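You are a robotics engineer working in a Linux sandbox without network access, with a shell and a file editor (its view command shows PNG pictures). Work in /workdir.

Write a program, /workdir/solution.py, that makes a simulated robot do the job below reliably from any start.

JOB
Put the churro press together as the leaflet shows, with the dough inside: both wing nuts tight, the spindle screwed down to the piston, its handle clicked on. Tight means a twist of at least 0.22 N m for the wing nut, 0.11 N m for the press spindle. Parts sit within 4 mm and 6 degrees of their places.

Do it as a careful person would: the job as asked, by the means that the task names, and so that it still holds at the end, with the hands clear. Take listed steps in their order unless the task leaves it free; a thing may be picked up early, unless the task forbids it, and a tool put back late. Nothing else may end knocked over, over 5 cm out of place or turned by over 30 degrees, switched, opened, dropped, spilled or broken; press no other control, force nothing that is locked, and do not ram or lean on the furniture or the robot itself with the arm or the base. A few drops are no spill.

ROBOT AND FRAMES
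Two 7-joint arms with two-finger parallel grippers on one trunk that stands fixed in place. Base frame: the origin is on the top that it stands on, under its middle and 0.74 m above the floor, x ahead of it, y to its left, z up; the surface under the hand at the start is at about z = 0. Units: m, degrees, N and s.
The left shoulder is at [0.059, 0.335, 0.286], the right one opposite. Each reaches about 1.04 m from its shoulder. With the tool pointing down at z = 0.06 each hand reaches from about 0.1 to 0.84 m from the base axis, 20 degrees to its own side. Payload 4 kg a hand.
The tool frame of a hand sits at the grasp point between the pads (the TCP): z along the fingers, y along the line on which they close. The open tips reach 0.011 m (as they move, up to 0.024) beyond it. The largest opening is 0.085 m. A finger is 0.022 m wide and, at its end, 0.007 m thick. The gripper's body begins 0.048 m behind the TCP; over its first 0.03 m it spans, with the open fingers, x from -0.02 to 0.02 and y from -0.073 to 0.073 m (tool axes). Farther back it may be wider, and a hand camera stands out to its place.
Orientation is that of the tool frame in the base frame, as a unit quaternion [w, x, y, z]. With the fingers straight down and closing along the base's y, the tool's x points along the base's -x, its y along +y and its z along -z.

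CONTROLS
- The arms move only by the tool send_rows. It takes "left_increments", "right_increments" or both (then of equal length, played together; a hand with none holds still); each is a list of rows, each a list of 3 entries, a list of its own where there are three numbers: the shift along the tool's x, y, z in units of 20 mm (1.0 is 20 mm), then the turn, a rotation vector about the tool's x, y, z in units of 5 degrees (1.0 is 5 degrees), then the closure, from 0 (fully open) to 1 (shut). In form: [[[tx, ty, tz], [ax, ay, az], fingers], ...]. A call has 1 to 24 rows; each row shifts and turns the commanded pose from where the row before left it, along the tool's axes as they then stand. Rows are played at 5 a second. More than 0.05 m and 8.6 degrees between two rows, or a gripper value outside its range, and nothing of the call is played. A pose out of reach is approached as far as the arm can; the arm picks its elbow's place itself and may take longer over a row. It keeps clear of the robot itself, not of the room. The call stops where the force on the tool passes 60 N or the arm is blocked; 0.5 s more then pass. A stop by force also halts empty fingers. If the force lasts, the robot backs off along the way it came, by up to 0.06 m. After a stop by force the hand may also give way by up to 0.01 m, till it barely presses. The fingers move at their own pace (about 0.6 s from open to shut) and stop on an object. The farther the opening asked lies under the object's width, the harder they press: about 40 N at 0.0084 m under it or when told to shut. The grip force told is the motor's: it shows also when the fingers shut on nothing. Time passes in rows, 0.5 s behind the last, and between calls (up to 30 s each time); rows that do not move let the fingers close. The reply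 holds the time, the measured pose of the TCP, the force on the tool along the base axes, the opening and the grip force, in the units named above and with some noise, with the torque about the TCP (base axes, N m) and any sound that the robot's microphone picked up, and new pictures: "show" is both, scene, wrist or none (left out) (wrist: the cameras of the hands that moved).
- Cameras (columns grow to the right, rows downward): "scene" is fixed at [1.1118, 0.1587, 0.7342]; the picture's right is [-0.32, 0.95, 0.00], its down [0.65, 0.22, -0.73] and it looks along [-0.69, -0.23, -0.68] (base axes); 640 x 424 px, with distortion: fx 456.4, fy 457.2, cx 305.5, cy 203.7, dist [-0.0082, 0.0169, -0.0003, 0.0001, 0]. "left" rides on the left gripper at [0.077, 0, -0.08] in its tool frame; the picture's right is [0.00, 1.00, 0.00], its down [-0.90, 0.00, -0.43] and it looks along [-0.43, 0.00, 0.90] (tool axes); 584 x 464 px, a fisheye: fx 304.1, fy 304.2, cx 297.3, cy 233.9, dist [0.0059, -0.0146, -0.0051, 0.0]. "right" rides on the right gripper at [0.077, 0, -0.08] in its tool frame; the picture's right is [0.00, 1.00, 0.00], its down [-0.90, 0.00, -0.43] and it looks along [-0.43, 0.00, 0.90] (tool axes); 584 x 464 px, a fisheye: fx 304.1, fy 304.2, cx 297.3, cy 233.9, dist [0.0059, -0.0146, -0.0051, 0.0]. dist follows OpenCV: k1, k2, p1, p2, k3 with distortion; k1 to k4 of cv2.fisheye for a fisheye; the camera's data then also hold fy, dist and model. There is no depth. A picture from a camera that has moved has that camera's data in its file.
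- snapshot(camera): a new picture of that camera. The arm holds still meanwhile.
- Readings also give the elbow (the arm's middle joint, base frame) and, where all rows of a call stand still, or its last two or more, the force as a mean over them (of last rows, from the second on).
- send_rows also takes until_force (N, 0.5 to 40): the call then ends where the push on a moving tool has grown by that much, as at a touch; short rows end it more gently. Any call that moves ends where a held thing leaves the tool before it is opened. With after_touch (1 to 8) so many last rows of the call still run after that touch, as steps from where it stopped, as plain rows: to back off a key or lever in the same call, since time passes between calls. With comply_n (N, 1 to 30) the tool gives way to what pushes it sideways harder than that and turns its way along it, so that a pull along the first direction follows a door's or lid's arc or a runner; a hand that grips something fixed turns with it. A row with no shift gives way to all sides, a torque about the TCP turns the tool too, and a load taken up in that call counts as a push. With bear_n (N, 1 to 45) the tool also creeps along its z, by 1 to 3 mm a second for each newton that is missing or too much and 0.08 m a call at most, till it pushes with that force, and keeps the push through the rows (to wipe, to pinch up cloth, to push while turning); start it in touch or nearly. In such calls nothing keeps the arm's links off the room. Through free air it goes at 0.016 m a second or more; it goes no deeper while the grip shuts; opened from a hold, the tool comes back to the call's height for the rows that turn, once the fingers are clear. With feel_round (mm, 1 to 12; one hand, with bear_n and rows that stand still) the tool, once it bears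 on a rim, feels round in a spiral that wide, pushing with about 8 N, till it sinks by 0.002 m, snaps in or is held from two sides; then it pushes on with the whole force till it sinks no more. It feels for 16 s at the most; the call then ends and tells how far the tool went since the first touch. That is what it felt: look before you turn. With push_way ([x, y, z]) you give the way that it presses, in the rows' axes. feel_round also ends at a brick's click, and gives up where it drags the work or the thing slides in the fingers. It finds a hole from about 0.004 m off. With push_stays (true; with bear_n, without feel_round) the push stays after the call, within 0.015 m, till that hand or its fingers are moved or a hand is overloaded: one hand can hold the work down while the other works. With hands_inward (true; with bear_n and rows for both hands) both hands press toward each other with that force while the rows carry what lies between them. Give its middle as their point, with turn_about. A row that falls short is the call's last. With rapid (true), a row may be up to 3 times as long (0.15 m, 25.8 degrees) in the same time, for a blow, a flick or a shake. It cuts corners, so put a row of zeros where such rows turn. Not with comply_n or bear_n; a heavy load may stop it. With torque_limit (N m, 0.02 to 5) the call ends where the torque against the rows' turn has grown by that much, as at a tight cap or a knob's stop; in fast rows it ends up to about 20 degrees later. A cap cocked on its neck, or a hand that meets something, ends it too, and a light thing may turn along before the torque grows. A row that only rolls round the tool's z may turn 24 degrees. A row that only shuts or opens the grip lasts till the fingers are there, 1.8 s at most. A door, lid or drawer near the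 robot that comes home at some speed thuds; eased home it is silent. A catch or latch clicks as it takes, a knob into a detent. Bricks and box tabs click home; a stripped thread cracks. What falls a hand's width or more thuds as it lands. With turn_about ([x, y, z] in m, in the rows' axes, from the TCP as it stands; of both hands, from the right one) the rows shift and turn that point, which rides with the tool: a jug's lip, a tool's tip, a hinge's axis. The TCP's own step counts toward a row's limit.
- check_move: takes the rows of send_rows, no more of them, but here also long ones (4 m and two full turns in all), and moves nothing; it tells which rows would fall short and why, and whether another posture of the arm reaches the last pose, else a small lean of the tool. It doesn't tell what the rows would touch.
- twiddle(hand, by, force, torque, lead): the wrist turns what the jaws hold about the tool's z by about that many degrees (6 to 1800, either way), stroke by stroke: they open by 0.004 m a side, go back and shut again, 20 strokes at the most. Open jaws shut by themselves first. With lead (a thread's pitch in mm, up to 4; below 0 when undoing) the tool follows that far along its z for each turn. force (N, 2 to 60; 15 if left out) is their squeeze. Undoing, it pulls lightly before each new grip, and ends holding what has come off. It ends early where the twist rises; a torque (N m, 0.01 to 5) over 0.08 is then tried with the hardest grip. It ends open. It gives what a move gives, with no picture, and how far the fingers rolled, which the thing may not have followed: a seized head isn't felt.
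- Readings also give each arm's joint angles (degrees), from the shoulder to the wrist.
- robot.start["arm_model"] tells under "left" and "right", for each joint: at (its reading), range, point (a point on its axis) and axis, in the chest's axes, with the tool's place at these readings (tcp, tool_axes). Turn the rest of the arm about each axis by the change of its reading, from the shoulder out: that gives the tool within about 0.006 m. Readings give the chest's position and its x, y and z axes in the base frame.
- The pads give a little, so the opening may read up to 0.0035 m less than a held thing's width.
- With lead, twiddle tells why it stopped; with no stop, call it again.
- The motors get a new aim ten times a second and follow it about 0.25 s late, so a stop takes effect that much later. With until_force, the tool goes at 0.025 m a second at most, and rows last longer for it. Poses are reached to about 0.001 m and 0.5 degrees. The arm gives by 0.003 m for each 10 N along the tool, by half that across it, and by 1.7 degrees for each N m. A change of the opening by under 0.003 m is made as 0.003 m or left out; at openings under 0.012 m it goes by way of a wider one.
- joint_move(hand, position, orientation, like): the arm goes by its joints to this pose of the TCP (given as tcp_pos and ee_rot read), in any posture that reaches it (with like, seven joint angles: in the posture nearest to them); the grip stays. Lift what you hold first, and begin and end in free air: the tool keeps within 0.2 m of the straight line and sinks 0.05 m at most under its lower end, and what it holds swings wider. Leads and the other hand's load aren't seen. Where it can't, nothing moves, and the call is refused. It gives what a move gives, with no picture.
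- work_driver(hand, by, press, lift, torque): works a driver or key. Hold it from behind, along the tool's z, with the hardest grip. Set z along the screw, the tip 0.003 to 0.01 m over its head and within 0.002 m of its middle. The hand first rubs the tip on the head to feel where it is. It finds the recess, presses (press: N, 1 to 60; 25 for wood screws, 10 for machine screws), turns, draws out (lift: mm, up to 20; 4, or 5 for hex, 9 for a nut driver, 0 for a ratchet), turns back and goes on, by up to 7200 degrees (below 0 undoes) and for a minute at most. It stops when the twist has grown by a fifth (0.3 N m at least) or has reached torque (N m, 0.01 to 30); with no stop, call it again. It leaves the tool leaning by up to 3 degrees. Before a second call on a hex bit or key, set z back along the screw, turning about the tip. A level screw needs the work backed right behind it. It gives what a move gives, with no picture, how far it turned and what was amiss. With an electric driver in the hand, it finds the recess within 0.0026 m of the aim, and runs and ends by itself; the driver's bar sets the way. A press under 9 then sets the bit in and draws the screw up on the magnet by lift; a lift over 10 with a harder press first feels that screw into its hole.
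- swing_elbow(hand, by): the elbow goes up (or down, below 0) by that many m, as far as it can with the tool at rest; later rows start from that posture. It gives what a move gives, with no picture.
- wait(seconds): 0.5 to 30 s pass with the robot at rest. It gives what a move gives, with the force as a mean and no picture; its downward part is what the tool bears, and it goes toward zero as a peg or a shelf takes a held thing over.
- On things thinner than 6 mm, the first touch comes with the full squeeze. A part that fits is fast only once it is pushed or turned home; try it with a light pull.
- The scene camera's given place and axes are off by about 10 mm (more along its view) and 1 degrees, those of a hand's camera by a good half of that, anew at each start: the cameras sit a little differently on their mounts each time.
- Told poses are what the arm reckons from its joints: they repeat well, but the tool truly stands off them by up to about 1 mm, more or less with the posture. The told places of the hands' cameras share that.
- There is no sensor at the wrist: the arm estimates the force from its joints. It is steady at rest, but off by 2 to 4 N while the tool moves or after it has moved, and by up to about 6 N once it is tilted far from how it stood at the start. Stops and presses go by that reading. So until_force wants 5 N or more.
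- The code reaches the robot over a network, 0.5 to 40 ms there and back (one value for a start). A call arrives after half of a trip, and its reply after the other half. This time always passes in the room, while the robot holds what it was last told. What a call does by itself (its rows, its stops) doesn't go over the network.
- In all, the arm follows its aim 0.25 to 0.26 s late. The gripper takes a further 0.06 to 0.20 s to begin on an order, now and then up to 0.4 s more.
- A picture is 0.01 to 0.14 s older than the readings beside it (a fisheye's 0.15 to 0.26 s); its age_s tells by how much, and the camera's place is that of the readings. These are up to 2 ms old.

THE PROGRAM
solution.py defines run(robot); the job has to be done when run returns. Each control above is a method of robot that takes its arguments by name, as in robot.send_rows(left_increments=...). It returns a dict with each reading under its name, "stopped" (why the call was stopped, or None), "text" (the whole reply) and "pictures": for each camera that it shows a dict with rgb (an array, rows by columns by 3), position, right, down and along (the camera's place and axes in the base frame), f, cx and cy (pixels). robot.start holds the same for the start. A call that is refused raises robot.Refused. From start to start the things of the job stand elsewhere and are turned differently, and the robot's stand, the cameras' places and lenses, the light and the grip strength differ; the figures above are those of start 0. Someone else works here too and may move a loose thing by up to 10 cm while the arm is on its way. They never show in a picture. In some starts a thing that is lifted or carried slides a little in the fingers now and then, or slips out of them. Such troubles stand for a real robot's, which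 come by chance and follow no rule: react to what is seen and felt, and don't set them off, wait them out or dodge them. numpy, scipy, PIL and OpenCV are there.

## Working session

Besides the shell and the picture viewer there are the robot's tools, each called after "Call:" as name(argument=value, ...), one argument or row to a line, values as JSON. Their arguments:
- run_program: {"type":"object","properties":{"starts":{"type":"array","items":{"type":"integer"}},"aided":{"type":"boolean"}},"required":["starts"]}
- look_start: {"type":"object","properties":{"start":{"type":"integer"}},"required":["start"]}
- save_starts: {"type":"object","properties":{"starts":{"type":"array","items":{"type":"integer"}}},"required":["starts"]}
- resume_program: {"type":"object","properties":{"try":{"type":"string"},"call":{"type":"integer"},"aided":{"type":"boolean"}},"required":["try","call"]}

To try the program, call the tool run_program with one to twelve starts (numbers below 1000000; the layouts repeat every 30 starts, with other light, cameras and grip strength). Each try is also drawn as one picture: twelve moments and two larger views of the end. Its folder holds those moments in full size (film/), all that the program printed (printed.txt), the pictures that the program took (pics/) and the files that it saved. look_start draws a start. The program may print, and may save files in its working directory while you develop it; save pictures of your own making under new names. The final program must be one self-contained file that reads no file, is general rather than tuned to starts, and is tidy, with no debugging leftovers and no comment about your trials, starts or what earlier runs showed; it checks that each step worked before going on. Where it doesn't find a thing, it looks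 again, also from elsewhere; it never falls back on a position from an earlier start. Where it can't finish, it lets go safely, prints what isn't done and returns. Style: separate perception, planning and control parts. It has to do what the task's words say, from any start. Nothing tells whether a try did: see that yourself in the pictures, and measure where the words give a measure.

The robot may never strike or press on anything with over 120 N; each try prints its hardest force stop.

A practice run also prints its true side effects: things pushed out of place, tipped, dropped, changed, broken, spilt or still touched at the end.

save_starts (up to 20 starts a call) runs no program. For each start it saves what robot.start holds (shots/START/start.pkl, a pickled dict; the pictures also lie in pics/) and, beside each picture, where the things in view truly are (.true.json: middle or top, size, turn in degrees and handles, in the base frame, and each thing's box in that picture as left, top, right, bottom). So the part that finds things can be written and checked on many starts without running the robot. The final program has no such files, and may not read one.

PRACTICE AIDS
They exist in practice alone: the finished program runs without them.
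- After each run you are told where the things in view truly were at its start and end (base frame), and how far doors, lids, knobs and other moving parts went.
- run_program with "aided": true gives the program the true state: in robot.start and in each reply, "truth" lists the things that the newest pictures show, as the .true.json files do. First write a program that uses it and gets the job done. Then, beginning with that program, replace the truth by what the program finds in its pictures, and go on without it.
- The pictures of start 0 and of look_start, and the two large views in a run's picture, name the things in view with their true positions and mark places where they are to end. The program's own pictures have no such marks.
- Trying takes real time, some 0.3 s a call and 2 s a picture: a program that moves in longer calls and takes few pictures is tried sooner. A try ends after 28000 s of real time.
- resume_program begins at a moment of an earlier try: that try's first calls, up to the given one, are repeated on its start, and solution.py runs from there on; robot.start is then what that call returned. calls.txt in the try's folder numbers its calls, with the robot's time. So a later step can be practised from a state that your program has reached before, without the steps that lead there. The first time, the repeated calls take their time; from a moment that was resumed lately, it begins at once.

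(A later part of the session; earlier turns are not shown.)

Call:
run_program(
  starts=[1,20,26,28],
  aided=true,
)

```text
start 1: the program ran to its end; ended at 4715 s after 1307 calls; force stops 0; side effects: cp nut0 on the floor; picture: runs/031_start1/film.png
truly, at the start (base frame, m): churro press stand middle [0.512, -0.048, 0.103], turned -52.0 degrees; star nozzle middle [0.375, -0.191, 0.014], turned 45.0 degrees; press barrel middle [0.187, -0.166, 0.048], turned 45.0 degrees; churro dough plug middle [0.293, -0.272, 0.027], turned 45.0 degrees; press piston middle [0.269, -0.085, 0.028], turned 45.0 degrees; press crossbar middle [0.631, 0.157, 0.011], turned 42.0 degrees; wing nut middle [0.661, 0.07, 0.014], turned 42.0 degrees; wing nut middle [0.736, 0.136, 0.014], turned 42.0 degrees; press spindle middle [0.642, 0.287, 0.04], turned 42.0 degrees; press handle middle [0.563, 0.211, 0.014], turned 42.0 degrees; leaflet middle [0.291, 0.269, 0.133], turned 41.0 degrees; churro press tray middle [0.279, -0.18, 0.006], turned 45.0 degrees; churro press tray middle [0.643, 0.181, 0.013], turned 42.0 degrees
truly, at the end (base frame, m): churro press stand middle [0.512, -0.048, 0.103], turned -52.0 degrees; press barrel middle [0.511, -0.048, 0.111], turned 20.0 degrees; press piston middle [0.511, -0.048, 0.152], turned 7.0 degrees; press crossbar middle [0.512, -0.048, 0.185], turned 128.0 degrees; wing nut middle [0.546, -0.092, 0.21], turned -49.0 degrees; press spindle middle [0.642, 0.287, 0.04], turned 42.0 degrees; press handle middle [0.563, 0.211, 0.014], turned 42.0 degrees; leaflet middle [0.291, 0.269, 0.133], turned 41.0 degrees
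nozzle: done
barrel: done
dough: the fingers feel nothing
dough: it is not seen in its place
dough: the fingers feel nothing
dough: done
piston: it is not where it was
piston: done
crossbar: it slipped out of the fingers
crossbar: done
first wing nut: it slipped out of the fingers
first wing nut: done
second wing nut: the right hand fell short by 8 mm and 1 degrees
second wing nut: the left hand fell short by 7 mm and 1 degrees
second wing nut: the right hand fell short by 7 mm and 1 degrees
second wing nut: the right hand fell short by 7 mm and 1 degrees
second wing nut: the right hand fell short by 7 mm and 1 degrees
second wing nut: the right hand fell short by 10 mm and 1 degrees
second wing nut: the right hand fell short by 10 mm and 1 degrees
Giving up: the second wing nut could not be fitted. Not done: second wing nut, spindle, handle

start 20: the program ran to its end; ended at 943 s after 465 calls; force stops 0; side effects: none; picture: runs/031_start20/film.png
truly, at the start (base frame, m): churro press stand middle [0.602, -0.081, 0.103], turned -82.0 degrees; star nozzle middle [0.6, -0.27, 0.014], turned 90.0 degrees; press barrel middle [0.45, -0.385, 0.048], turned 90.0 degrees; churro dough plug middle [0.6, -0.385, 0.027], turned 90.0 degrees; press piston middle [0.45, -0.27, 0.028], turned 90.0 degrees; press crossbar middle [0.563, 0.153, 0.011], turned 88.0 degrees; wing nut middle [0.647, 0.115, 0.014], turned 88.0 degrees; wing nut middle [0.65, 0.215, 0.014], turned 88.0 degrees; press spindle middle [0.476, 0.25, 0.04], turned 88.0 degrees; press handle middle [0.477, 0.14, 0.014], turned 88.0 degrees; churro press tray middle [0.525, -0.33, 0.006], turned 90.0 degrees; churro press tray middle [0.554, 0.178, 0.013], turned 88.0 degrees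; leaflet middle [0.205, -0.036, 0.133], turned 86.0 degrees
truly, at the end (base frame, m): churro press stand middle [0.602, -0.081, 0.103], turned -82.0 degrees; press barrel middle [0.602, -0.08, 0.111], turned 112.0 degrees; press piston middle [0.602, -0.08, 0.152], turned 97.0 degrees; press crossbar middle [0.603, -0.081, 0.185], turned -82.0 degrees; wing nut middle [0.609, -0.135, 0.209], turned -37.0 degrees; wing nut middle [0.595, -0.026, 0.209], turned 145.0 degrees; press spindle middle [0.477, 0.278, 0.017], turned 56.0 degrees; press handle middle [0.476, 0.133, 0.014], turned 88.0 degrees; churro press tray middle [0.55, 0.18, 0.013], turned 88.0 degrees; burger press plunger middle [0.64, 0.67, 0.302], slid to -0.0 (shut 0.0, open 0.085)
truly, parts that move: salad spinner basket turns from 0 (shut) to 360 (open) degrees: -0 at the start, -0 to -0 on the way, 0 at the end; burger press plunger slides from 0 (shut) to 85 (open) mm: -0 at the start, -0 to -0 on the way, -0 at the end; salad spinner lid turns from 0 (shut) to 105 (open) degrees: -0 at the start, -0 to -0 on the way, -0 at the end
nozzle: done
barrel: done
dough: done
piston: done
crossbar: it slipped out of the fingers
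crossbar: done
first wing nut: it slipped out of the fingers
first wing nut: done
second wing nut: done
spindle: it slipped out of the fingers
spindle: neither hand gets at it
spindle: neither hand gets at it
spindle: neither hand gets at it
spindle: the left hand fell short by 426 mm and 59 degrees
spindle: the left hand fell short by 381 mm and 59 degrees
spindle: the left hand fell short by 378 mm and 58 degrees
Giving up: the spindle could not be fitted. Not done: spindle, handle
Traceback (most recent call last):
  File "solution.py", line 2081, in run
    try: _run0(robot)
         ~~~~~^^^^^^^
  File "solution.py", line 1999, in run
    job.park()
    ~~~~~~~~^^
  File "solution.py", line 1465, in park
    self.travel(self.parking_pose(self.arm))
    ~~~~~~~~~~~^^^^^^^^^^^^^^^^^^^^^^^^^^^^^
  File "solution.py", line 1457, in travel
    self.arm.follow(self.arm.route(goal, self.bench.obstacles()))
    ~~~~~~~~~~~~~~~^^^^^^^^^^^^^^^^^^^^^^^^^^^^^^^^^^^^^^^^^^^^^^
  File "solution.py", line 1350, in follow
    raise Setback(f"the {self.side} hand fell short by {distance / MM:.0f} mm and {angle:.0f} degrees")
<run_path>.Setback: the left hand fell short by 375 mm and 58 degrees

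start 26: the program ran to its end; ended at 634 s after 320 calls; force stops 0; side effects: none; picture: runs/031_start26/film.png
truly, at the start (base frame, m): churro press stand middle [0.441, -0.034, 0.103], turned 47.0 degrees; star nozzle middle [0.339, -0.226, 0.014], turned 45.0 degrees; press barrel middle [0.152, -0.202, 0.048], turned 45.0 degrees; churro dough plug middle [0.258, -0.308, 0.027], turned 45.0 degrees; press piston middle [0.233, -0.12, 0.028], turned 45.0 degrees; press crossbar middle [0.594, 0.12, 0.011], turned 45.0 degrees; wing nut middle [0.629, 0.035, 0.014], turned 45.0 degrees; wing nut middle [0.7, 0.106, 0.014], turned 45.0 degrees; press spindle middle [0.598, 0.251, 0.04], turned 45.0 degrees; press handle middle [0.523, 0.17, 0.014], turned 45.0 degrees; leaflet middle [0.224, 0.19, 0.133], turned 45.0 degrees; churro press tray middle [0.605, 0.145, 0.013], turned 45.0 degrees; churro press tray middle [0.244, -0.216, 0.006], turned 45.0 degrees
truly, at the end (base frame, m): churro press stand middle [0.441, -0.034, 0.103], turned 47.0 degrees; press barrel middle [0.442, -0.035, 0.111], turned 2.0 degrees; press piston middle [0.442, -0.035, 0.152], turned -28.0 degrees; press crossbar middle [0.442, -0.034, 0.185], turned 47.0 degrees; wing nut middle [0.624, 0.014, 0.012], turned -98.0 degrees; wing nut middle [0.7, 0.106, 0.014], turned 45.0 degrees; press spindle middle [0.598, 0.251, 0.04], turned 45.0 degrees; press handle middle [0.523, 0.17, 0.014], turned 45.0 degrees
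nozzle: done
barrel: done
dough: done
piston: done
crossbar: it slipped out of the fingers
crossbar: done
first wing nut: it slipped out of the fingers
first wing nut: the fingers closed to 12.5 mm
first wing nut: the fingers closed to 12.5 mm
first wing nut: the fingers closed to 12.5 mm
first wing nut: the right hand fell short by 501 mm and 42 degrees
first wing nut: the right hand fell short by 499 mm and 42 degrees
first wing nut: the fingers closed to 12.7 mm
Giving up: the first wing nut could not be fitted. Not done: first wing nut, second wing nut, spindle, handle

start 28: the program ran to its end; ended at 1632 s after 670 calls; force stops 0; side effects: none; picture: runs/031_start28/film.png
truly, at the start (base frame, m): churro press stand middle [0.51, -0.04, 0.103], turned 49.0 degrees; star nozzle middle [0.375, -0.191, 0.014], turned 45.0 degrees; press barrel middle [0.187, -0.166, 0.048], turned 45.0 degrees; churro dough plug middle [0.293, -0.272, 0.027], turned 45.0 degrees; press piston middle [0.269, -0.085, 0.028], turned 45.0 degrees; press crossbar middle [0.629, 0.155, 0.011], turned 45.0 degrees; wing nut middle [0.665, 0.071, 0.014], turned 45.0 degrees; wing nut middle [0.735, 0.141, 0.014], turned 45.0 degrees; press spindle middle [0.633, 0.286, 0.04], turned 45.0 degrees; press handle middle [0.559, 0.205, 0.014], turned 45.0 degrees; leaflet middle [0.23, 0.224, 0.133], turned 52.0 degrees; churro press tray middle [0.64, 0.18, 0.013], turned 45.0 degrees; churro press tray middle [0.279, -0.18, 0.006], turned 45.0 degrees
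truly, at the end (base frame, m): churro press stand middle [0.51, -0.04, 0.103], turned 49.0 degrees; press barrel middle [0.511, -0.041, 0.111], turned 109.0 degrees; press piston middle [0.512, -0.041, 0.152], turned 48.0 degrees; press crossbar middle [0.511, -0.04, 0.185], turned 49.0 degrees; wing nut middle [0.546, 0.001, 0.209], turned -46.0 degrees; wing nut middle [0.734, 0.112, 0.014], turned 114.0 degrees; press spindle middle [0.677, 0.244, 0.04], turned 42.0 degrees; press handle middle [0.553, 0.229, 0.014], turned 36.0 degrees; leaflet middle [0.23, 0.224, 0.133], turned 52.0 degrees
nozzle: done
barrel: it is not where it was
barrel: done
dough: done
piston: done
crossbar: it slipped out of the fingers
crossbar: neither hand gets at it
crossbar: neither hand gets at it
crossbar: done
first wing nut: it slipped out of the fingers
first wing nut: the fingers closed to 18.2 mm
first wing nut: the fingers closed to 13.9 mm
first wing nut: the fingers closed to 13.9 mm
first wing nut: the fingers closed to 10.9 mm
first wing nut: the fingers closed to 23.1 mm
first wing nut: done
second wing nut: the fingers closed to 13.5 mm
second wing nut: the fingers closed to 13.9 mm
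second wing nut: the fingers closed to 13.5 mm
second wing nut: the fingers closed to 13.2 mm
second wing nut: the fingers closed to 12.9 mm
second wing nut: the fingers closed to 13.2 mm
second wing nut: the fingers closed to 4.3 mm
Giving up: the second wing nut could not be fitted. Not done: second wing nut, spindle, handle
```

```bash
cd /workdir; ls; ls runs | tail -5; wc -l src/*; cat mk.sh
```

```text
__pycache__
dev
mk.sh
pics
runs
shots
solution.py
src
src_022
src_028
start0
tab.py
030_start8
031_start1
031_start20
031_start26
031_start28
  436 src/1_models.py
  566 src/2_perception.py
  247 src/3_planning.py
  167 src/4_control.py
  583 src/5_job.py
 1999 total
#!/bin/sh
cd /workdir; cat src/[1-9]_*.py > solution.py
if [ "$1" != final ]; then cat dev/hook.py >> solution.py; for m in "$@"; do cat dev/$m.py >> solution.py; done; fi
python -m py_compile solution.py && wc -l solution.py
```

```bash
cd /workdir; cat src/5_job.py
```

```text
# ======================================================================================================
# The job
# ======================================================================================================

PARK = np.array([0.27, 0.51, 0.42])
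PARK_POSTURE = (-40, 0, 0, 90, 0, 90, 0)
MEETING_POSTURE = (0, 20, 0, 90, -50, 80, 0)
ATTEMPTS = 7
STROKE_START, STROKE_END = 110, -70
SEATED_TWIST = 0.35     # N m; the readings stray by up to 0.15
NUT_TWIST = 0.48
SPINDLE_TWIST = 0.14    # the pads slip on the knob before it gets much tighter
WING_PLAY = 28          # degrees by which the pads slip round a nut's hub before they meet its wings
PROBES = [(0, 0), *((1.3 * MM * np.cos(a), 1.3 * MM * np.sin(a)) for a in np.radians([0, 180, 60, 240, 120, 300]))]


class Job:
    def __init__(self, robot):
        self.link = Link(robot)
        self.arms = {side: Arm(self.link, side) for side in SIDES}
        self.reaches = {side: arm.reach for side, arm in self.arms.items()}
        self.bench = Bench([reach.shoulder for reach in self.reaches.values()])
        self.scene = Camera(robot.start["pictures"]["scene"])
        self.scenes = []          # pictures from before anything was moved; in the last the arms are parked
        self.arm = None           # the arm that is not parked
        self.calibrated = set()
        self.searched = set()
        self.astray = set()       # models of which one may have fallen
        self.trail = []           # places where the part in work has been
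        self.chosen = None
        self.failed = []
        self.taken_from = None
        self.axis = None
        self.done = []

    # Moving about

    def travel(self, goal):
        self.arm.follow(self.arm.route(goal, self.bench.obstacles()))

    def parking_pose(self, arm):
        return arm.reach.pointing_down(PARK * (1, np.sign(arm.reach.shoulder[1]), 1))

    def park(self):
        if self.arm:
            self.arm.gap = FULL_GAP
            self.travel(self.parking_pose(self.arm))
            self.arm = None

    def use(self, side):
        """Makes this arm the working one; the other goes out of the way."""
        if self.arm is not self.arms[side]:
            self.park()
            self.arm = self.arms[side]
        if side not in self.calibrated:
            self.calibrate()
        return self.arm

    def easiest_side(self, place):
        """The arm that gets to this place best with its fingers straight down."""
        def cost(arm):
            tool = arm.reach.pointing_down(place)
            return min(arm.reach.strain(tool), 100 + apart(tool, arm.reach.within(tool))[0]) - (arm is self.arm)
        return min(self.arms.values(), key=cost).side

    def look_down(self, place, z, roll=0):
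        self.arm.gap = FULL_GAP
        self.travel(self.arm.reach.within(self.arm.reach.pointing_down((*place[:2], z), roll)))
        return self.arm.look()

    # Finding things

    def look_at_scene(self):
        self.park()
        for arm in self.arms.values():
            if arm.aim[2, 3] < OVER_EVERYTHING - 0.01:
                arm.play(straight(arm.aim, at_height(arm.aim, OVER_EVERYTHING)))
            arm.go_by_joints(self.parking_pose(arm), PARK_POSTURE)
        return View(self.link.call("snapshot", camera="scene")["pictures"]["scene"], self.scene)

    def get_ready(self):
        """Parks both arms with their elbows up and finds the stand and the trays roughly."""
        pictures = self.link.readings["pictures"]
        views = [arm.view(pictures[arm.side]) for arm in self.arms.values()]
        self.scenes = [View(pictures["scene"], self.scene), self.look_at_scene()]
        views += self.scenes
        lookouts = [(arm, (x, y * np.sign(arm.reach.shoulder[1]), OVER_EVERYTHING))
                    for arm in self.arms.values() for x, y in ((0.55, 0.05), (0.5, 0.35))]
        while True:
            plates = [middle for middle, area in patches(views, "red", (0.45, 0), 0.5) if area > 0.009]
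            self.bench.trays = [middle for middle, area in patches(views, "tray", (0.45, 0), 0.5)[:2] if area > 0.02]
            if (plates and len(self.bench.trays) == 2) or not lookouts:
                break
            arm, place = lookouts.pop()
            arm.follow(straight(arm.aim, arm.reach.within(arm.reach.pointing_down(place))))
            views.append(arm.look())
            arm.follow(straight(arm.aim, self.parking_pose(arm)))
        if not plates:
            raise Stuck("the stand is nowhere to be seen")
        self.bench.stand = Thing(STAND, shift(*plates[0]))

    def calibrate(self):
        """Looks at the stand with the hand turned four ways to learn how the camera sits on its mount."""
        bench, sightings = self.bench, []
        z = bench.top() + 0.06
        for roll in (-40, -120, 40, 120, 80, 0, -80, -130):
            view = self.look_down(bench.stand.place, z, roll)
            poses = propose(STAND, view, bench.stand.place, 0.12, 0, 2)
            stand = max((fit(Thing(STAND, pose), view, bench.parts_on(Thing(STAND, pose)), UNCALIBRATED) for pose in poses),
                        key=lambda thing: thing.worth)
            if stand.worth > GOOD_FIT:
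                sightings = [(v, s) for v, s in sightings if norm(s.place - stand.place) < 0.035] + [(view, stand)]
                bench.stand = Thing(STAND, at_height(upright(facing(stand, heading(bench.stand.pose))), 0))
            if len(sightings) >= 4:
                stand, worth = calibrate(self.arm.camera, sightings[-4:], bench)
                if worth > GOOD_FIT:
                    bench.stand = stand
                    self.calibrated.add(self.arm.side)
                    return
                self.arm.camera.mount = np.eye(4)
        raise Stuck(f"the {self.arm.side} camera does not make out the stand")

    def hunt(self, part):
        """Looks over the trays, then about the stand, until the part is found."""
        bench = self.bench
        shoulder = (self.arm or self.arms["right"]).reach.shoulder[:2]
        trays = sorted(bench.trays, key=lambda tray: (tuple(tray) in self.searched, norm(tray - shoulder)))
        for roll, centre in [(roll, centre) for roll in (0, 100, -100) for centre in [*trays, bench.stand.place[:2]]]:
            if any(thing.model is part.model for thing in bench.loose):
                return
            self.use(self.easiest_side((*centre, 0.2)))
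            bench.survey(self.look_down(centre, 0.27, roll), centre, 0.2)
            self.searched.add(tuple(centre))
        if not any(thing.model is part.model for thing in bench.loose):
            raise Astray("it is not on a tray")

    def look_at_press(self):
        view = self.arm.look()
        if not self.bench.see_stand(view, self.arm.held):
            raise Setback("the stand is not where it was")
        return view

    # Taking a part

    def choose(self, found):
        """The cheapest of these plans that its arm can follow; that arm becomes the working one."""
        def cost(plan):
            gaps = [apart(plan.tool, failed.tool) for failed in self.failed if failed.side == plan.side]
            tries = sum(distance < 0.03 and angle < 25 for distance, angle in gaps)
            ready = self.arm is self.arms[plan.side]
            return plan.cost + 5 * tries + (abs(wrap(yaw_of(plan.tool) - yaw_of(self.arm.aim))) / 500 if ready else 2)

        found = sorted(found, key=cost)[:40]
        for self.chosen in sorted(found, key=lambda plan: plan.side != found[0].side):
            arm = self.use(self.chosen.side)
            if arm.can_follow(arm.route(self.chosen.tool, self.bench.obstacles())):
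                return self.chosen
        raise Astray("neither hand gets at it")

    def plan(self, part):
        self.hunt(part)
        things = [thing for thing in self.bench.loose if thing.model is part.model]
        self.trail += [thing.place for thing in things]
        return self.choose([plan for thing in things for plan in plans(part, thing, self.bench, self.reaches)])

    def take(self, part):
        """Takes the part off its tray. Gives the way round at which it is to go on the stand."""
        plan, arm = self.plan(part), self.arm
        arm.gap = open_gap(part)
        self.travel(arm.reach.within(at_height(plan.tool, OVER_LOOSE_PARTS + 0.035)))
        arm.raise_elbow()
        self.bench.survey(arm.look(), plan.thing.place, 0.14)

        plan, arm = self.plan(part), self.arm
        arm.gap = open_gap(part)
        hold, over = holding(part, plan.lean), part.model.height - part.tips * MM + 0.012
        self.travel(raised(plan.tool, over))
        thing = fit(plan.thing, arm.look(), self.bench.things(without=plan.thing), ON_TABLE)
        if thing.worth < GOOD_FIT:
            raise Setback("it is not where it was")
        pose = at_height(upright(facing(thing, plan.yaw)), TRAY_FLOOR)
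        arm.move(raised(pose @ hold, over - 0.006))
        arm.reach_in(pose @ hold)
        arm.grip(part)
        arm.load = Thing(part.model, inv(arm.pose) @ facing(thing, plan.yaw))
        arm.load.pose[1, 3] = 0
        self.bench.loose.remove(plan.thing)
        self.taken_from = pose
        self.see_load(arm.look())
        return plan.way_round

    def see_load(self, view):
        """Brings up to date how the part lies in the fingers."""
        arm = self.arm
        thing = fit(arm.held[0], view, (), IN_HAND)
        slid = fit(arm.held[0], view, (), LOOSELY)
        if slid.worth > thing.worth + 0.12:
            thing = fit(slid, view, (), LOOSELY)
        if thing.worth > GOOD_FIT:
            arm.load = Thing(thing.model, inv(arm.pose) @ thing.pose, thing.worth)
        return thing.worth > GOOD_FIT

    # Fetching a part that has fallen

    def look_about(self, spot):
        """Pictures of a spot from three sides, from as near as the things around it allow."""
        arm, views = self.use(self.easiest_side((*spot, 0.15))), []
        arm.gap, obstacles = FULL_GAP, self.bench.obstacles()
        for roll in (-110, 0, 110):
            tools = (arm.reach.within(arm.reach.pointing_down((*spot, z), roll)) for z in np.arange(0.135, OVER_EVERYTHING, 0.015))
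            tool = next((tool for tool in tools if room_between([Thing(gripper(FULL_GAP), tool)], obstacles) > 0.035), None)
            if tool is not None and arm.can_follow(arm.route(tool, obstacles)):
                self.travel(tool)
                views.append(arm.look())
        return views

    def likely_spots(self, part):
        """Where the part has been and where the scene has changed, then the stand, then all round its last place."""
        bench, view = self.bench, self.look_at_scene()
        align(view, bench.stand)
        bench.leaflet = [find_leaflet([view, *self.scenes])]
        last = (self.trail or [bench.stand.place])[-1][:2]
        clues = [*novelties(self.scenes[-1], view, bench.things()), *(place[:2] for place in self.trail),
                 *(thing.place[:2] for thing in bench.loose if thing.model is part.model)]
        around = square_grid(last, 4 * TILE, 4 * TILE).reshape(-1, 2)
        spots = []
        for spot in [*sorted(clues, key=lambda clue: norm(clue - last)), bench.stand.place[:2], *around]:
            if norm(spot - last) < 0.6 and all(norm(spot - other) > TILE for other in spots):
                spots.append(spot)
        return spots

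    def rummage(self, part):
        """Finds the part in whatever attitude. Gives it with the pictures that show it."""
        bench = self.bench
        for spot in self.likely_spots(part):
            views = self.look_about(spot)
            places = [(*spot + corner, TRAY_FLOOR) for corner in product((-TILE, TILE), repeat=2)]
            if views and norm(spot - bench.stand.place[:2]) <= TILE:
                bench.see_stand(views[-1])
                places = bench.resting_places()
            thing = search_fallen(ALL_ROUND[part.model], views, np.array(places), bench.press().values())
            if thing:
                bench.survey(views[len(views) // 2], thing.place, 0.14)
                bench.loose = [other for other in bench.loose if clearance([other], carry(thing.pose, core(thing.model))) > 2 * MM]
                return thing, views
        self.astray.discard(part.model)
        raise Setback("it is nowhere to be seen")

    def retrieve(self, part):
        """Picks up a part that may have fallen. Gives the way round at which it is to go on the stand."""
        bench = self.bench
        for side in set(SIDES) - self.calibrated:
            self.use(side)
        thing, views = self.rummage(part)
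        self.trail.append(thing.place)
        rescue = self.choose([rescue for pose in ways_up(part, thing.pose) for rescue in rescues(part, pose, bench, self.reaches)])
        arm = self.arm
        arm.gap = open_gap(part, rescue.width)
        self.travel(arm.reach.within(raised(backed(rescue.tool, STAND_OFF), 0.07)))
        arm.raise_elbow()
        self.travel(backed(rescue.tool, STAND_OFF))
        view, press = arm.look(), bench.press().values()
        seen = fit(thing, view, press, ON_TABLE[[0, 0, 0, 3, 3, 3]] / 2)
        if seen.worth < 0.45:
            raise Setback("it is not where it was")
        tool = shift(*(seen.pose - thing.pose)[:2, 3]) @ rescue.tool
        arm.move(backed(tool, 0.03))
        arm.reach_in(tool)
        arm.grip(part, rescue.width)
        arm.load = Thing(part.model, inv(rescue.hold))
        self.taken_from = arm.held[0].pose
        arm.move(backed(tool, STAND_OFF))
        if rescue.taking is not None:
            self.hand_over(part, rescue)
            self.taken_from = shift(*self.trail[0][:2], TRAY_FLOOR) @ turn("z", heading(self.arm.held[0].pose))
        self.see_load(self.arm.look())
        return min(placings(part, bench, self.arm.reach, inv(self.arm.load.pose)), default=(0, 0))[1]

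    def meet(self, part, rescue, giver, taker):
        """Brings the two hands before each other, high over the table."""
        for pose in meetings(part, rescue):
            with suppress(Refusal):
                giver.go_by_joints(pose @ rescue.hold, MEETING_POSTURE)
                taker.go_by_joints(backed(pose @ rescue.taking, 0.12), MEETING_POSTURE)
                if taker.can_follow(straight(taker.aim, pose @ rescue.taking, 0.02)):
                    return
                taker.go_by_joints(self.parking_pose(taker), PARK_POSTURE)
        raise Setback("the hands do not get to each other")

    def hand_over(self, part, rescue):
        """Passes the held part to the other hand, which takes it the right way up."""
        giver, taker = self.arm, self.arms[OTHER[rescue.side]]
        self.travel(self.parking_pose(giver))
        taker.gap, taking = open_gap(part), rescue.taking
        try:
            self.meet(part, rescue, giver, taker)
            views = [giver.look()]
            for distance in (0.08, 0.045):
                taker.move(backed(giver.held[0].pose @ taking, distance))
                views.append(taker.look())
                thing = fit_pinched(giver.held[0], giver.pose, views, [giver.hand])
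                giver.load = Thing(part.model, inv(giver.pose) @ thing.pose)
            taker.move(backed(thing.pose @ taking, 0.035))
            taker.reach_in(thing.pose @ taking)
            taker.grip(part)
            giver.let_go((rescue.width + LETTING_GO) * MM)
            taker.load, self.arm = Thing(part.model, inv(taking)), taker
        finally:
            for arm in sorted((giver, taker), key=lambda arm: bool(arm.load)):
                if not arm.load:
                    arm.set_fingers(max(arm.gap, open_gap(part) * (arm is taker)))
                if norm(arm.aim[:3, 3] - MEETING) < 0.1:
                    arm.play(straight(arm.aim, backed(arm.aim, 0.08), 0.02))
                arm.go_by_joints(self.parking_pose(arm), PARK_POSTURE)

    # Putting it on the stand

    def tool_for(self, part, height, way_round):
        return self.bench.seat(part, height) @ turn("z", way_round) @ inv(self.arm.load.pose)

    def line_up(self, part, way_round):
        """Looks at the stand, the part's guide and the part in the fingers."""
        view, bench = self.look_at_press(), self.bench
        self.see_load(view)
        for guide in bench.fitted:
            if guide.name == part.guide:
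                thing = bench.see_part(guide, view, IN_HAND, self.arm.held)
                if thing.worth > 0.65 and share_shown(thing, view, self.arm.held) > 0.4:
                    bench.fitted[guide] = inv(bench.stand.pose) @ thing.pose

    def put_in(self, part, way_round):
        """Carries the held part over its place and lowers it in, without letting go."""
        arm, bench = self.arm, self.bench
        height = passing_height(part, bench)
        for _ in range(3):
            before = bench.stand.pose
            self.travel(arm.reach.within(self.tool_for(part, height + 10, way_round)))
            self.line_up(part, way_round)
            if apart(before, bench.stand.pose)[0] < 0.01:
                break
            way_round = min(placings(part, bench, arm.reach, inv(arm.load.pose)), default=(0, way_round))[1]
        arm.move(self.tool_for(part, height, way_round))
        for probe in PROBES if part.on_dough else PROBES[:3]:
            arm.move(self.tool_for(part, part.entry + 12, way_round))
            self.line_up(part, way_round)
            arm.move(shift(*probe) @ self.tool_for(part, part.entry + 5, way_round))
            goal = shift(*probe) @ self.tool_for(part, part.release, way_round)
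            touched = arm.lower(goal if part.on_dough else raised(goal, -6 * MM), 6 if part.on_dough else 7)
            far_enough = goal[2, 3] + min(5, (part.entry - part.release) / 2) * MM
            if touched and not part.on_dough and arm.pose[2, 3] > far_enough:
                arm.press(10, 3, feel_round=4)
            if arm.pose[2, 3] < far_enough:
                return
            arm.rise(self.tool_for(part, part.entry + 12, way_round)[2, 3] - arm.aim[2, 3])
        raise Setback("it does not go in")

    def note_fitted(self, part, height, thing=None):
        stand = self.bench.stand.pose
        way_round = heading((thing or self.arm.held[0]).pose) - heading(stand)
        self.bench.fitted[part] = inv(stand) @ self.bench.seat(part, height) @ turn("z", way_round)

    def withdraw(self, part):
        """Lets go and draws the hand up till it is clear of the press."""
        arm = self.arm
        arm.let_go(open_gap(part))
        arm.rise(self.bench.top() + 0.045 - arm.aim[2, 3])

    def confirm(self, part, height, least=GOOD_FIT):
        """Looks whether the part sits in its place at this height, if need be from other sides."""
        bench = self.bench
        for roll in (None, 0, 90, -90):
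            if roll is not None:
                self.look_down(bench.seat(part, 0)[:3, 3], bench.top() + 0.045, roll)
            view = self.look_at_press()
            thing = bench.see_part(part, view, ON_PRESS)
            off = inv(bench.seat(part, height)) @ thing.pose
            if thing.worth * min(1, 2 * likeness(thing, view, ())) > least and norm(off[:3, 3]) < 3.5 * MM:
                bench.fitted[part] = inv(bench.stand.pose) @ thing.pose
                return
        raise Setback("it is not seen in its place")

    # Screwing and clicking

    def grip_on_press(self, part, roll):
        """Takes hold of a part that sits on the press, with the fingers straight down and about this roll."""
        bench = self.bench
        hold = holding(part, 0)
        arm = self.use(self.easiest_side((bench.press()[part.name].pose @ hold)[:3, 3]))

        def tool():
            thing = bench.press()[part.name]
            return upright(facing(thing, yaw_of(arm.reach.pointing_down(thing.place, roll)))) @ hold

        arm.gap = open_gap(part)
        over = part.model.height - part.tips * MM + 0.012
        self.travel(arm.reach.within(raised(tool(), over)))
        thing = bench.see_part(part, self.look_at_press(), ON_PRESS)
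        if thing.worth > GOOD_FIT:
            bench.fitted[part] = inv(bench.stand.pose) @ thing.pose
        arm.move(raised(tool(), over - 0.006))
        arm.reach_in(tool())
        arm.grip(part)
        arm.load = Thing(part.model, inv(hold))

    def roll(self, degrees, pace, z=None, **options):
        """Turns the tool clockwise about its upright axis. Tells whether it was stopped."""
        aim = self.arm.aim
        goal = shift(*self.axis, aim[2, 3] if z is None else z) @ turn("z", yaw_of(aim) - degrees) @ DOWN
        return bool(self.arm.play(straight(aim, goal, spin=-degrees, turn_pace=pace), **options))

    def screw(self, part):
        """Screws the held part down, half a turn at a stroke, until it is tight."""
        arm, bench = self.arm, self.bench
        self.axis = arm.aim[:2, 3]
        start = bench.fitted[part][2, 3]
        grip_height = arm.aim[2, 3] - start
        to_go = (start / MM - part.seat) / part.pitch * 360
        turned, free, binds = 0, [], 0
        tighten = self.tighten_nut if part.model is NUT else self.tighten_spindle

        def height(degrees):
            return max(part.seat * MM, start - degrees / 360 * part.pitch * MM)

        while turned < to_go + 900 and binds < 4:
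            before = arm.reach.roll(arm.aim)
            if before < STROKE_END + 3:
                load = arm.load
                arm.let_go(open_gap(part) + 0.01 * (part.model is NUT))
                self.roll(-180, 23)
                arm.grip(part)
                arm.load = load
                continue
            stroke = before - STROKE_END
            stopped = self.roll(stroke, 23 if turned + stroke < to_go - 200 else 12, grip_height + height(turned + stroke),
                                torque_limit=SEATED_TWIST)
            turned += before - arm.reach.roll(arm.aim)
            self.note_fitted(part, height(turned) / MM)
            binds += stopped
            if not stopped:
                free.append(arm.reading("torque")[2])
            seated = turned > to_go + 270 or (stopped and height(turned) < (part.seat + 2.5) * MM)
            if seated and tighten(np.median(free or [0.08])):
                self.note_fitted(part, part.seat)
                twist = arm.twist()
                arm.let_go(open_gap(part))
                if twist - arm.twist() > part.twist:
                    return
                break
        raise Setback("it does not get tight")

    def tighten_nut(self, free):
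        """Turns on in small steps till the pads drive the wings hard enough. Tells whether they did."""
        arm = self.arm
        for step in (8, 8, *[3] * 13):
            self.roll(step, 8)
            if arm.twist() - free > NUT_TWIST:
                arm.load = Thing(NUT, turn("z", -WING_PLAY) @ arm.load.pose)
                return True
        return False

    def tighten_spindle(self, free):
        """Turns on with the pads slipping on the knob. Tells whether that took a twist."""
        twists = []
        for _ in range(2):
            self.roll(12, 6)
            twists.append(self.arm.twist() - free)
        return np.mean(twists) > SPINDLE_TWIST

    def click(self, part):
        """Presses on the handle's hub with shut fingers until it is heard to snap."""
        bench = self.bench
        place = bench.seat(part, part.release)[:3, 3] + (0, 0, part.model.height + tip_reach(0))
        arm = self.use(self.easiest_side(place))
        arm.gap = 0
        self.travel(arm.reach.within(arm.reach.pointing_down(place + (0, 0, 0.025))))
        self.look_at_press()
        tool = arm.reach.pointing_down((*bench.seat(part, 0)[:2, 3], place[2]))
        arm.move(raised(tool, 0.008))
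        arm.lower(raised(tool, -0.008), 6)
        for force in (14, 24, 34, 45, 45):
            if self.snapped():
                break
            arm.press(force, 8)
        arm.rise(0.04 + arm.pose[2, 3] - arm.aim[2, 3])
        if not self.snapped():
            raise Setback("it was not heard to click")

    def snapped(self):
        return any("snap" in sound or "click" in sound for sound in self.link.sounds)

    # The steps

    def fit_part(self, part):
        bench = self.bench
        self.link.sounds.clear()
        if part not in bench.fitted:
            fallen = part.model in self.astray
            self.put_in(part, self.retrieve(part) if fallen else self.take(part))
            self.note_fitted(part, part.rest)
            if fallen or not part.pitch or slant(self.arm.aim) < 176:
                self.withdraw(part)
                self.confirm(part, part.rest)
        if part.pitch:
            if not self.arm.load:
                self.grip_on_press(part, STROKE_START - 90 * (part.model is NUT))
            self.screw(part)
            self.withdraw(part)
        elif part.model is HANDLE:
            self.click(part)
            self.arm.set_fingers(FULL_GAP)
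        else:
            return
        self.confirm(part, part.seat)

    def put_back(self, part):
        """Sets the held part down where it was taken."""
        arm = self.arm
        tool = self.taken_from @ inv(arm.load.pose)
        self.travel(arm.reach.within(raised(tool, 0.015)))
        arm.lower(raised(tool, -0.008 * (not part.squeeze)), 6)

    def free_hand(self, part):
        arm = self.arm
        if arm.load and part not in self.bench.fitted:
            arm.rise(0.02)
            self.put_back(part)
        arm.let_go(max(open_gap(part), arm.gap, min(FULL_GAP, arm.reading("finger_gap") + 0.01)))
        arm.rise(0.05)

    def recover(self, part, setback):
        """Frees the hand after a setback and sees whether the part is on the press or has to be searched for."""
        bench = self.bench
        self.failed += [self.chosen] * bool(self.chosen)
        for _ in range(3):
            try:
                if self.arm:
                    self.free_hand(part)
                break
            except Setback as trouble:
                setback = trouble if isinstance(trouble, Slipped) else setback
        astray, least = isinstance(setback, (Astray, Slipped)), GOOD_FIT
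        if isinstance(setback, Slipped):
            self.trail.append(setback.thing.place)
            if part not in bench.fitted and norm((setback.thing.pose - bench.seat(part, 0))[:2, 3]) < 0.06:
                self.note_fitted(part, part.rest, setback.thing)
                least = SURE_FIT
        if part in bench.fitted:
            try:
                self.confirm(part, bench.fitted[part][2, 3] / MM, least)
                return
            except Setback:
                del bench.fitted[part]
                self.trail.append(bench.stand.place)
                astray = True
        if astray:
            self.astray.add(part.model)

    def run(self):
        self.get_ready()
        for part in PARTS:
            self.trail, self.failed = [], []
            for _ in range(ATTEMPTS):
                try:
                    self.fit_part(part)
                    break
                except Setback as setback:
                    print(f"{part.name}: {setback}")
                    self.recover(part, setback)
            else:
                raise Stuck(f"the {part.name} could not be fitted")
            self.done.append(part)
            print(f"{part.name}: done")


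def run(robot):
    job = Job(robot)
    try:
        job.run()
    except (Stuck, Setback) as reason:
        print(f"Giving up: {reason}. Not done:", ", ".join(part.name for part in PARTS if part not in job.done))
    job.park()
```

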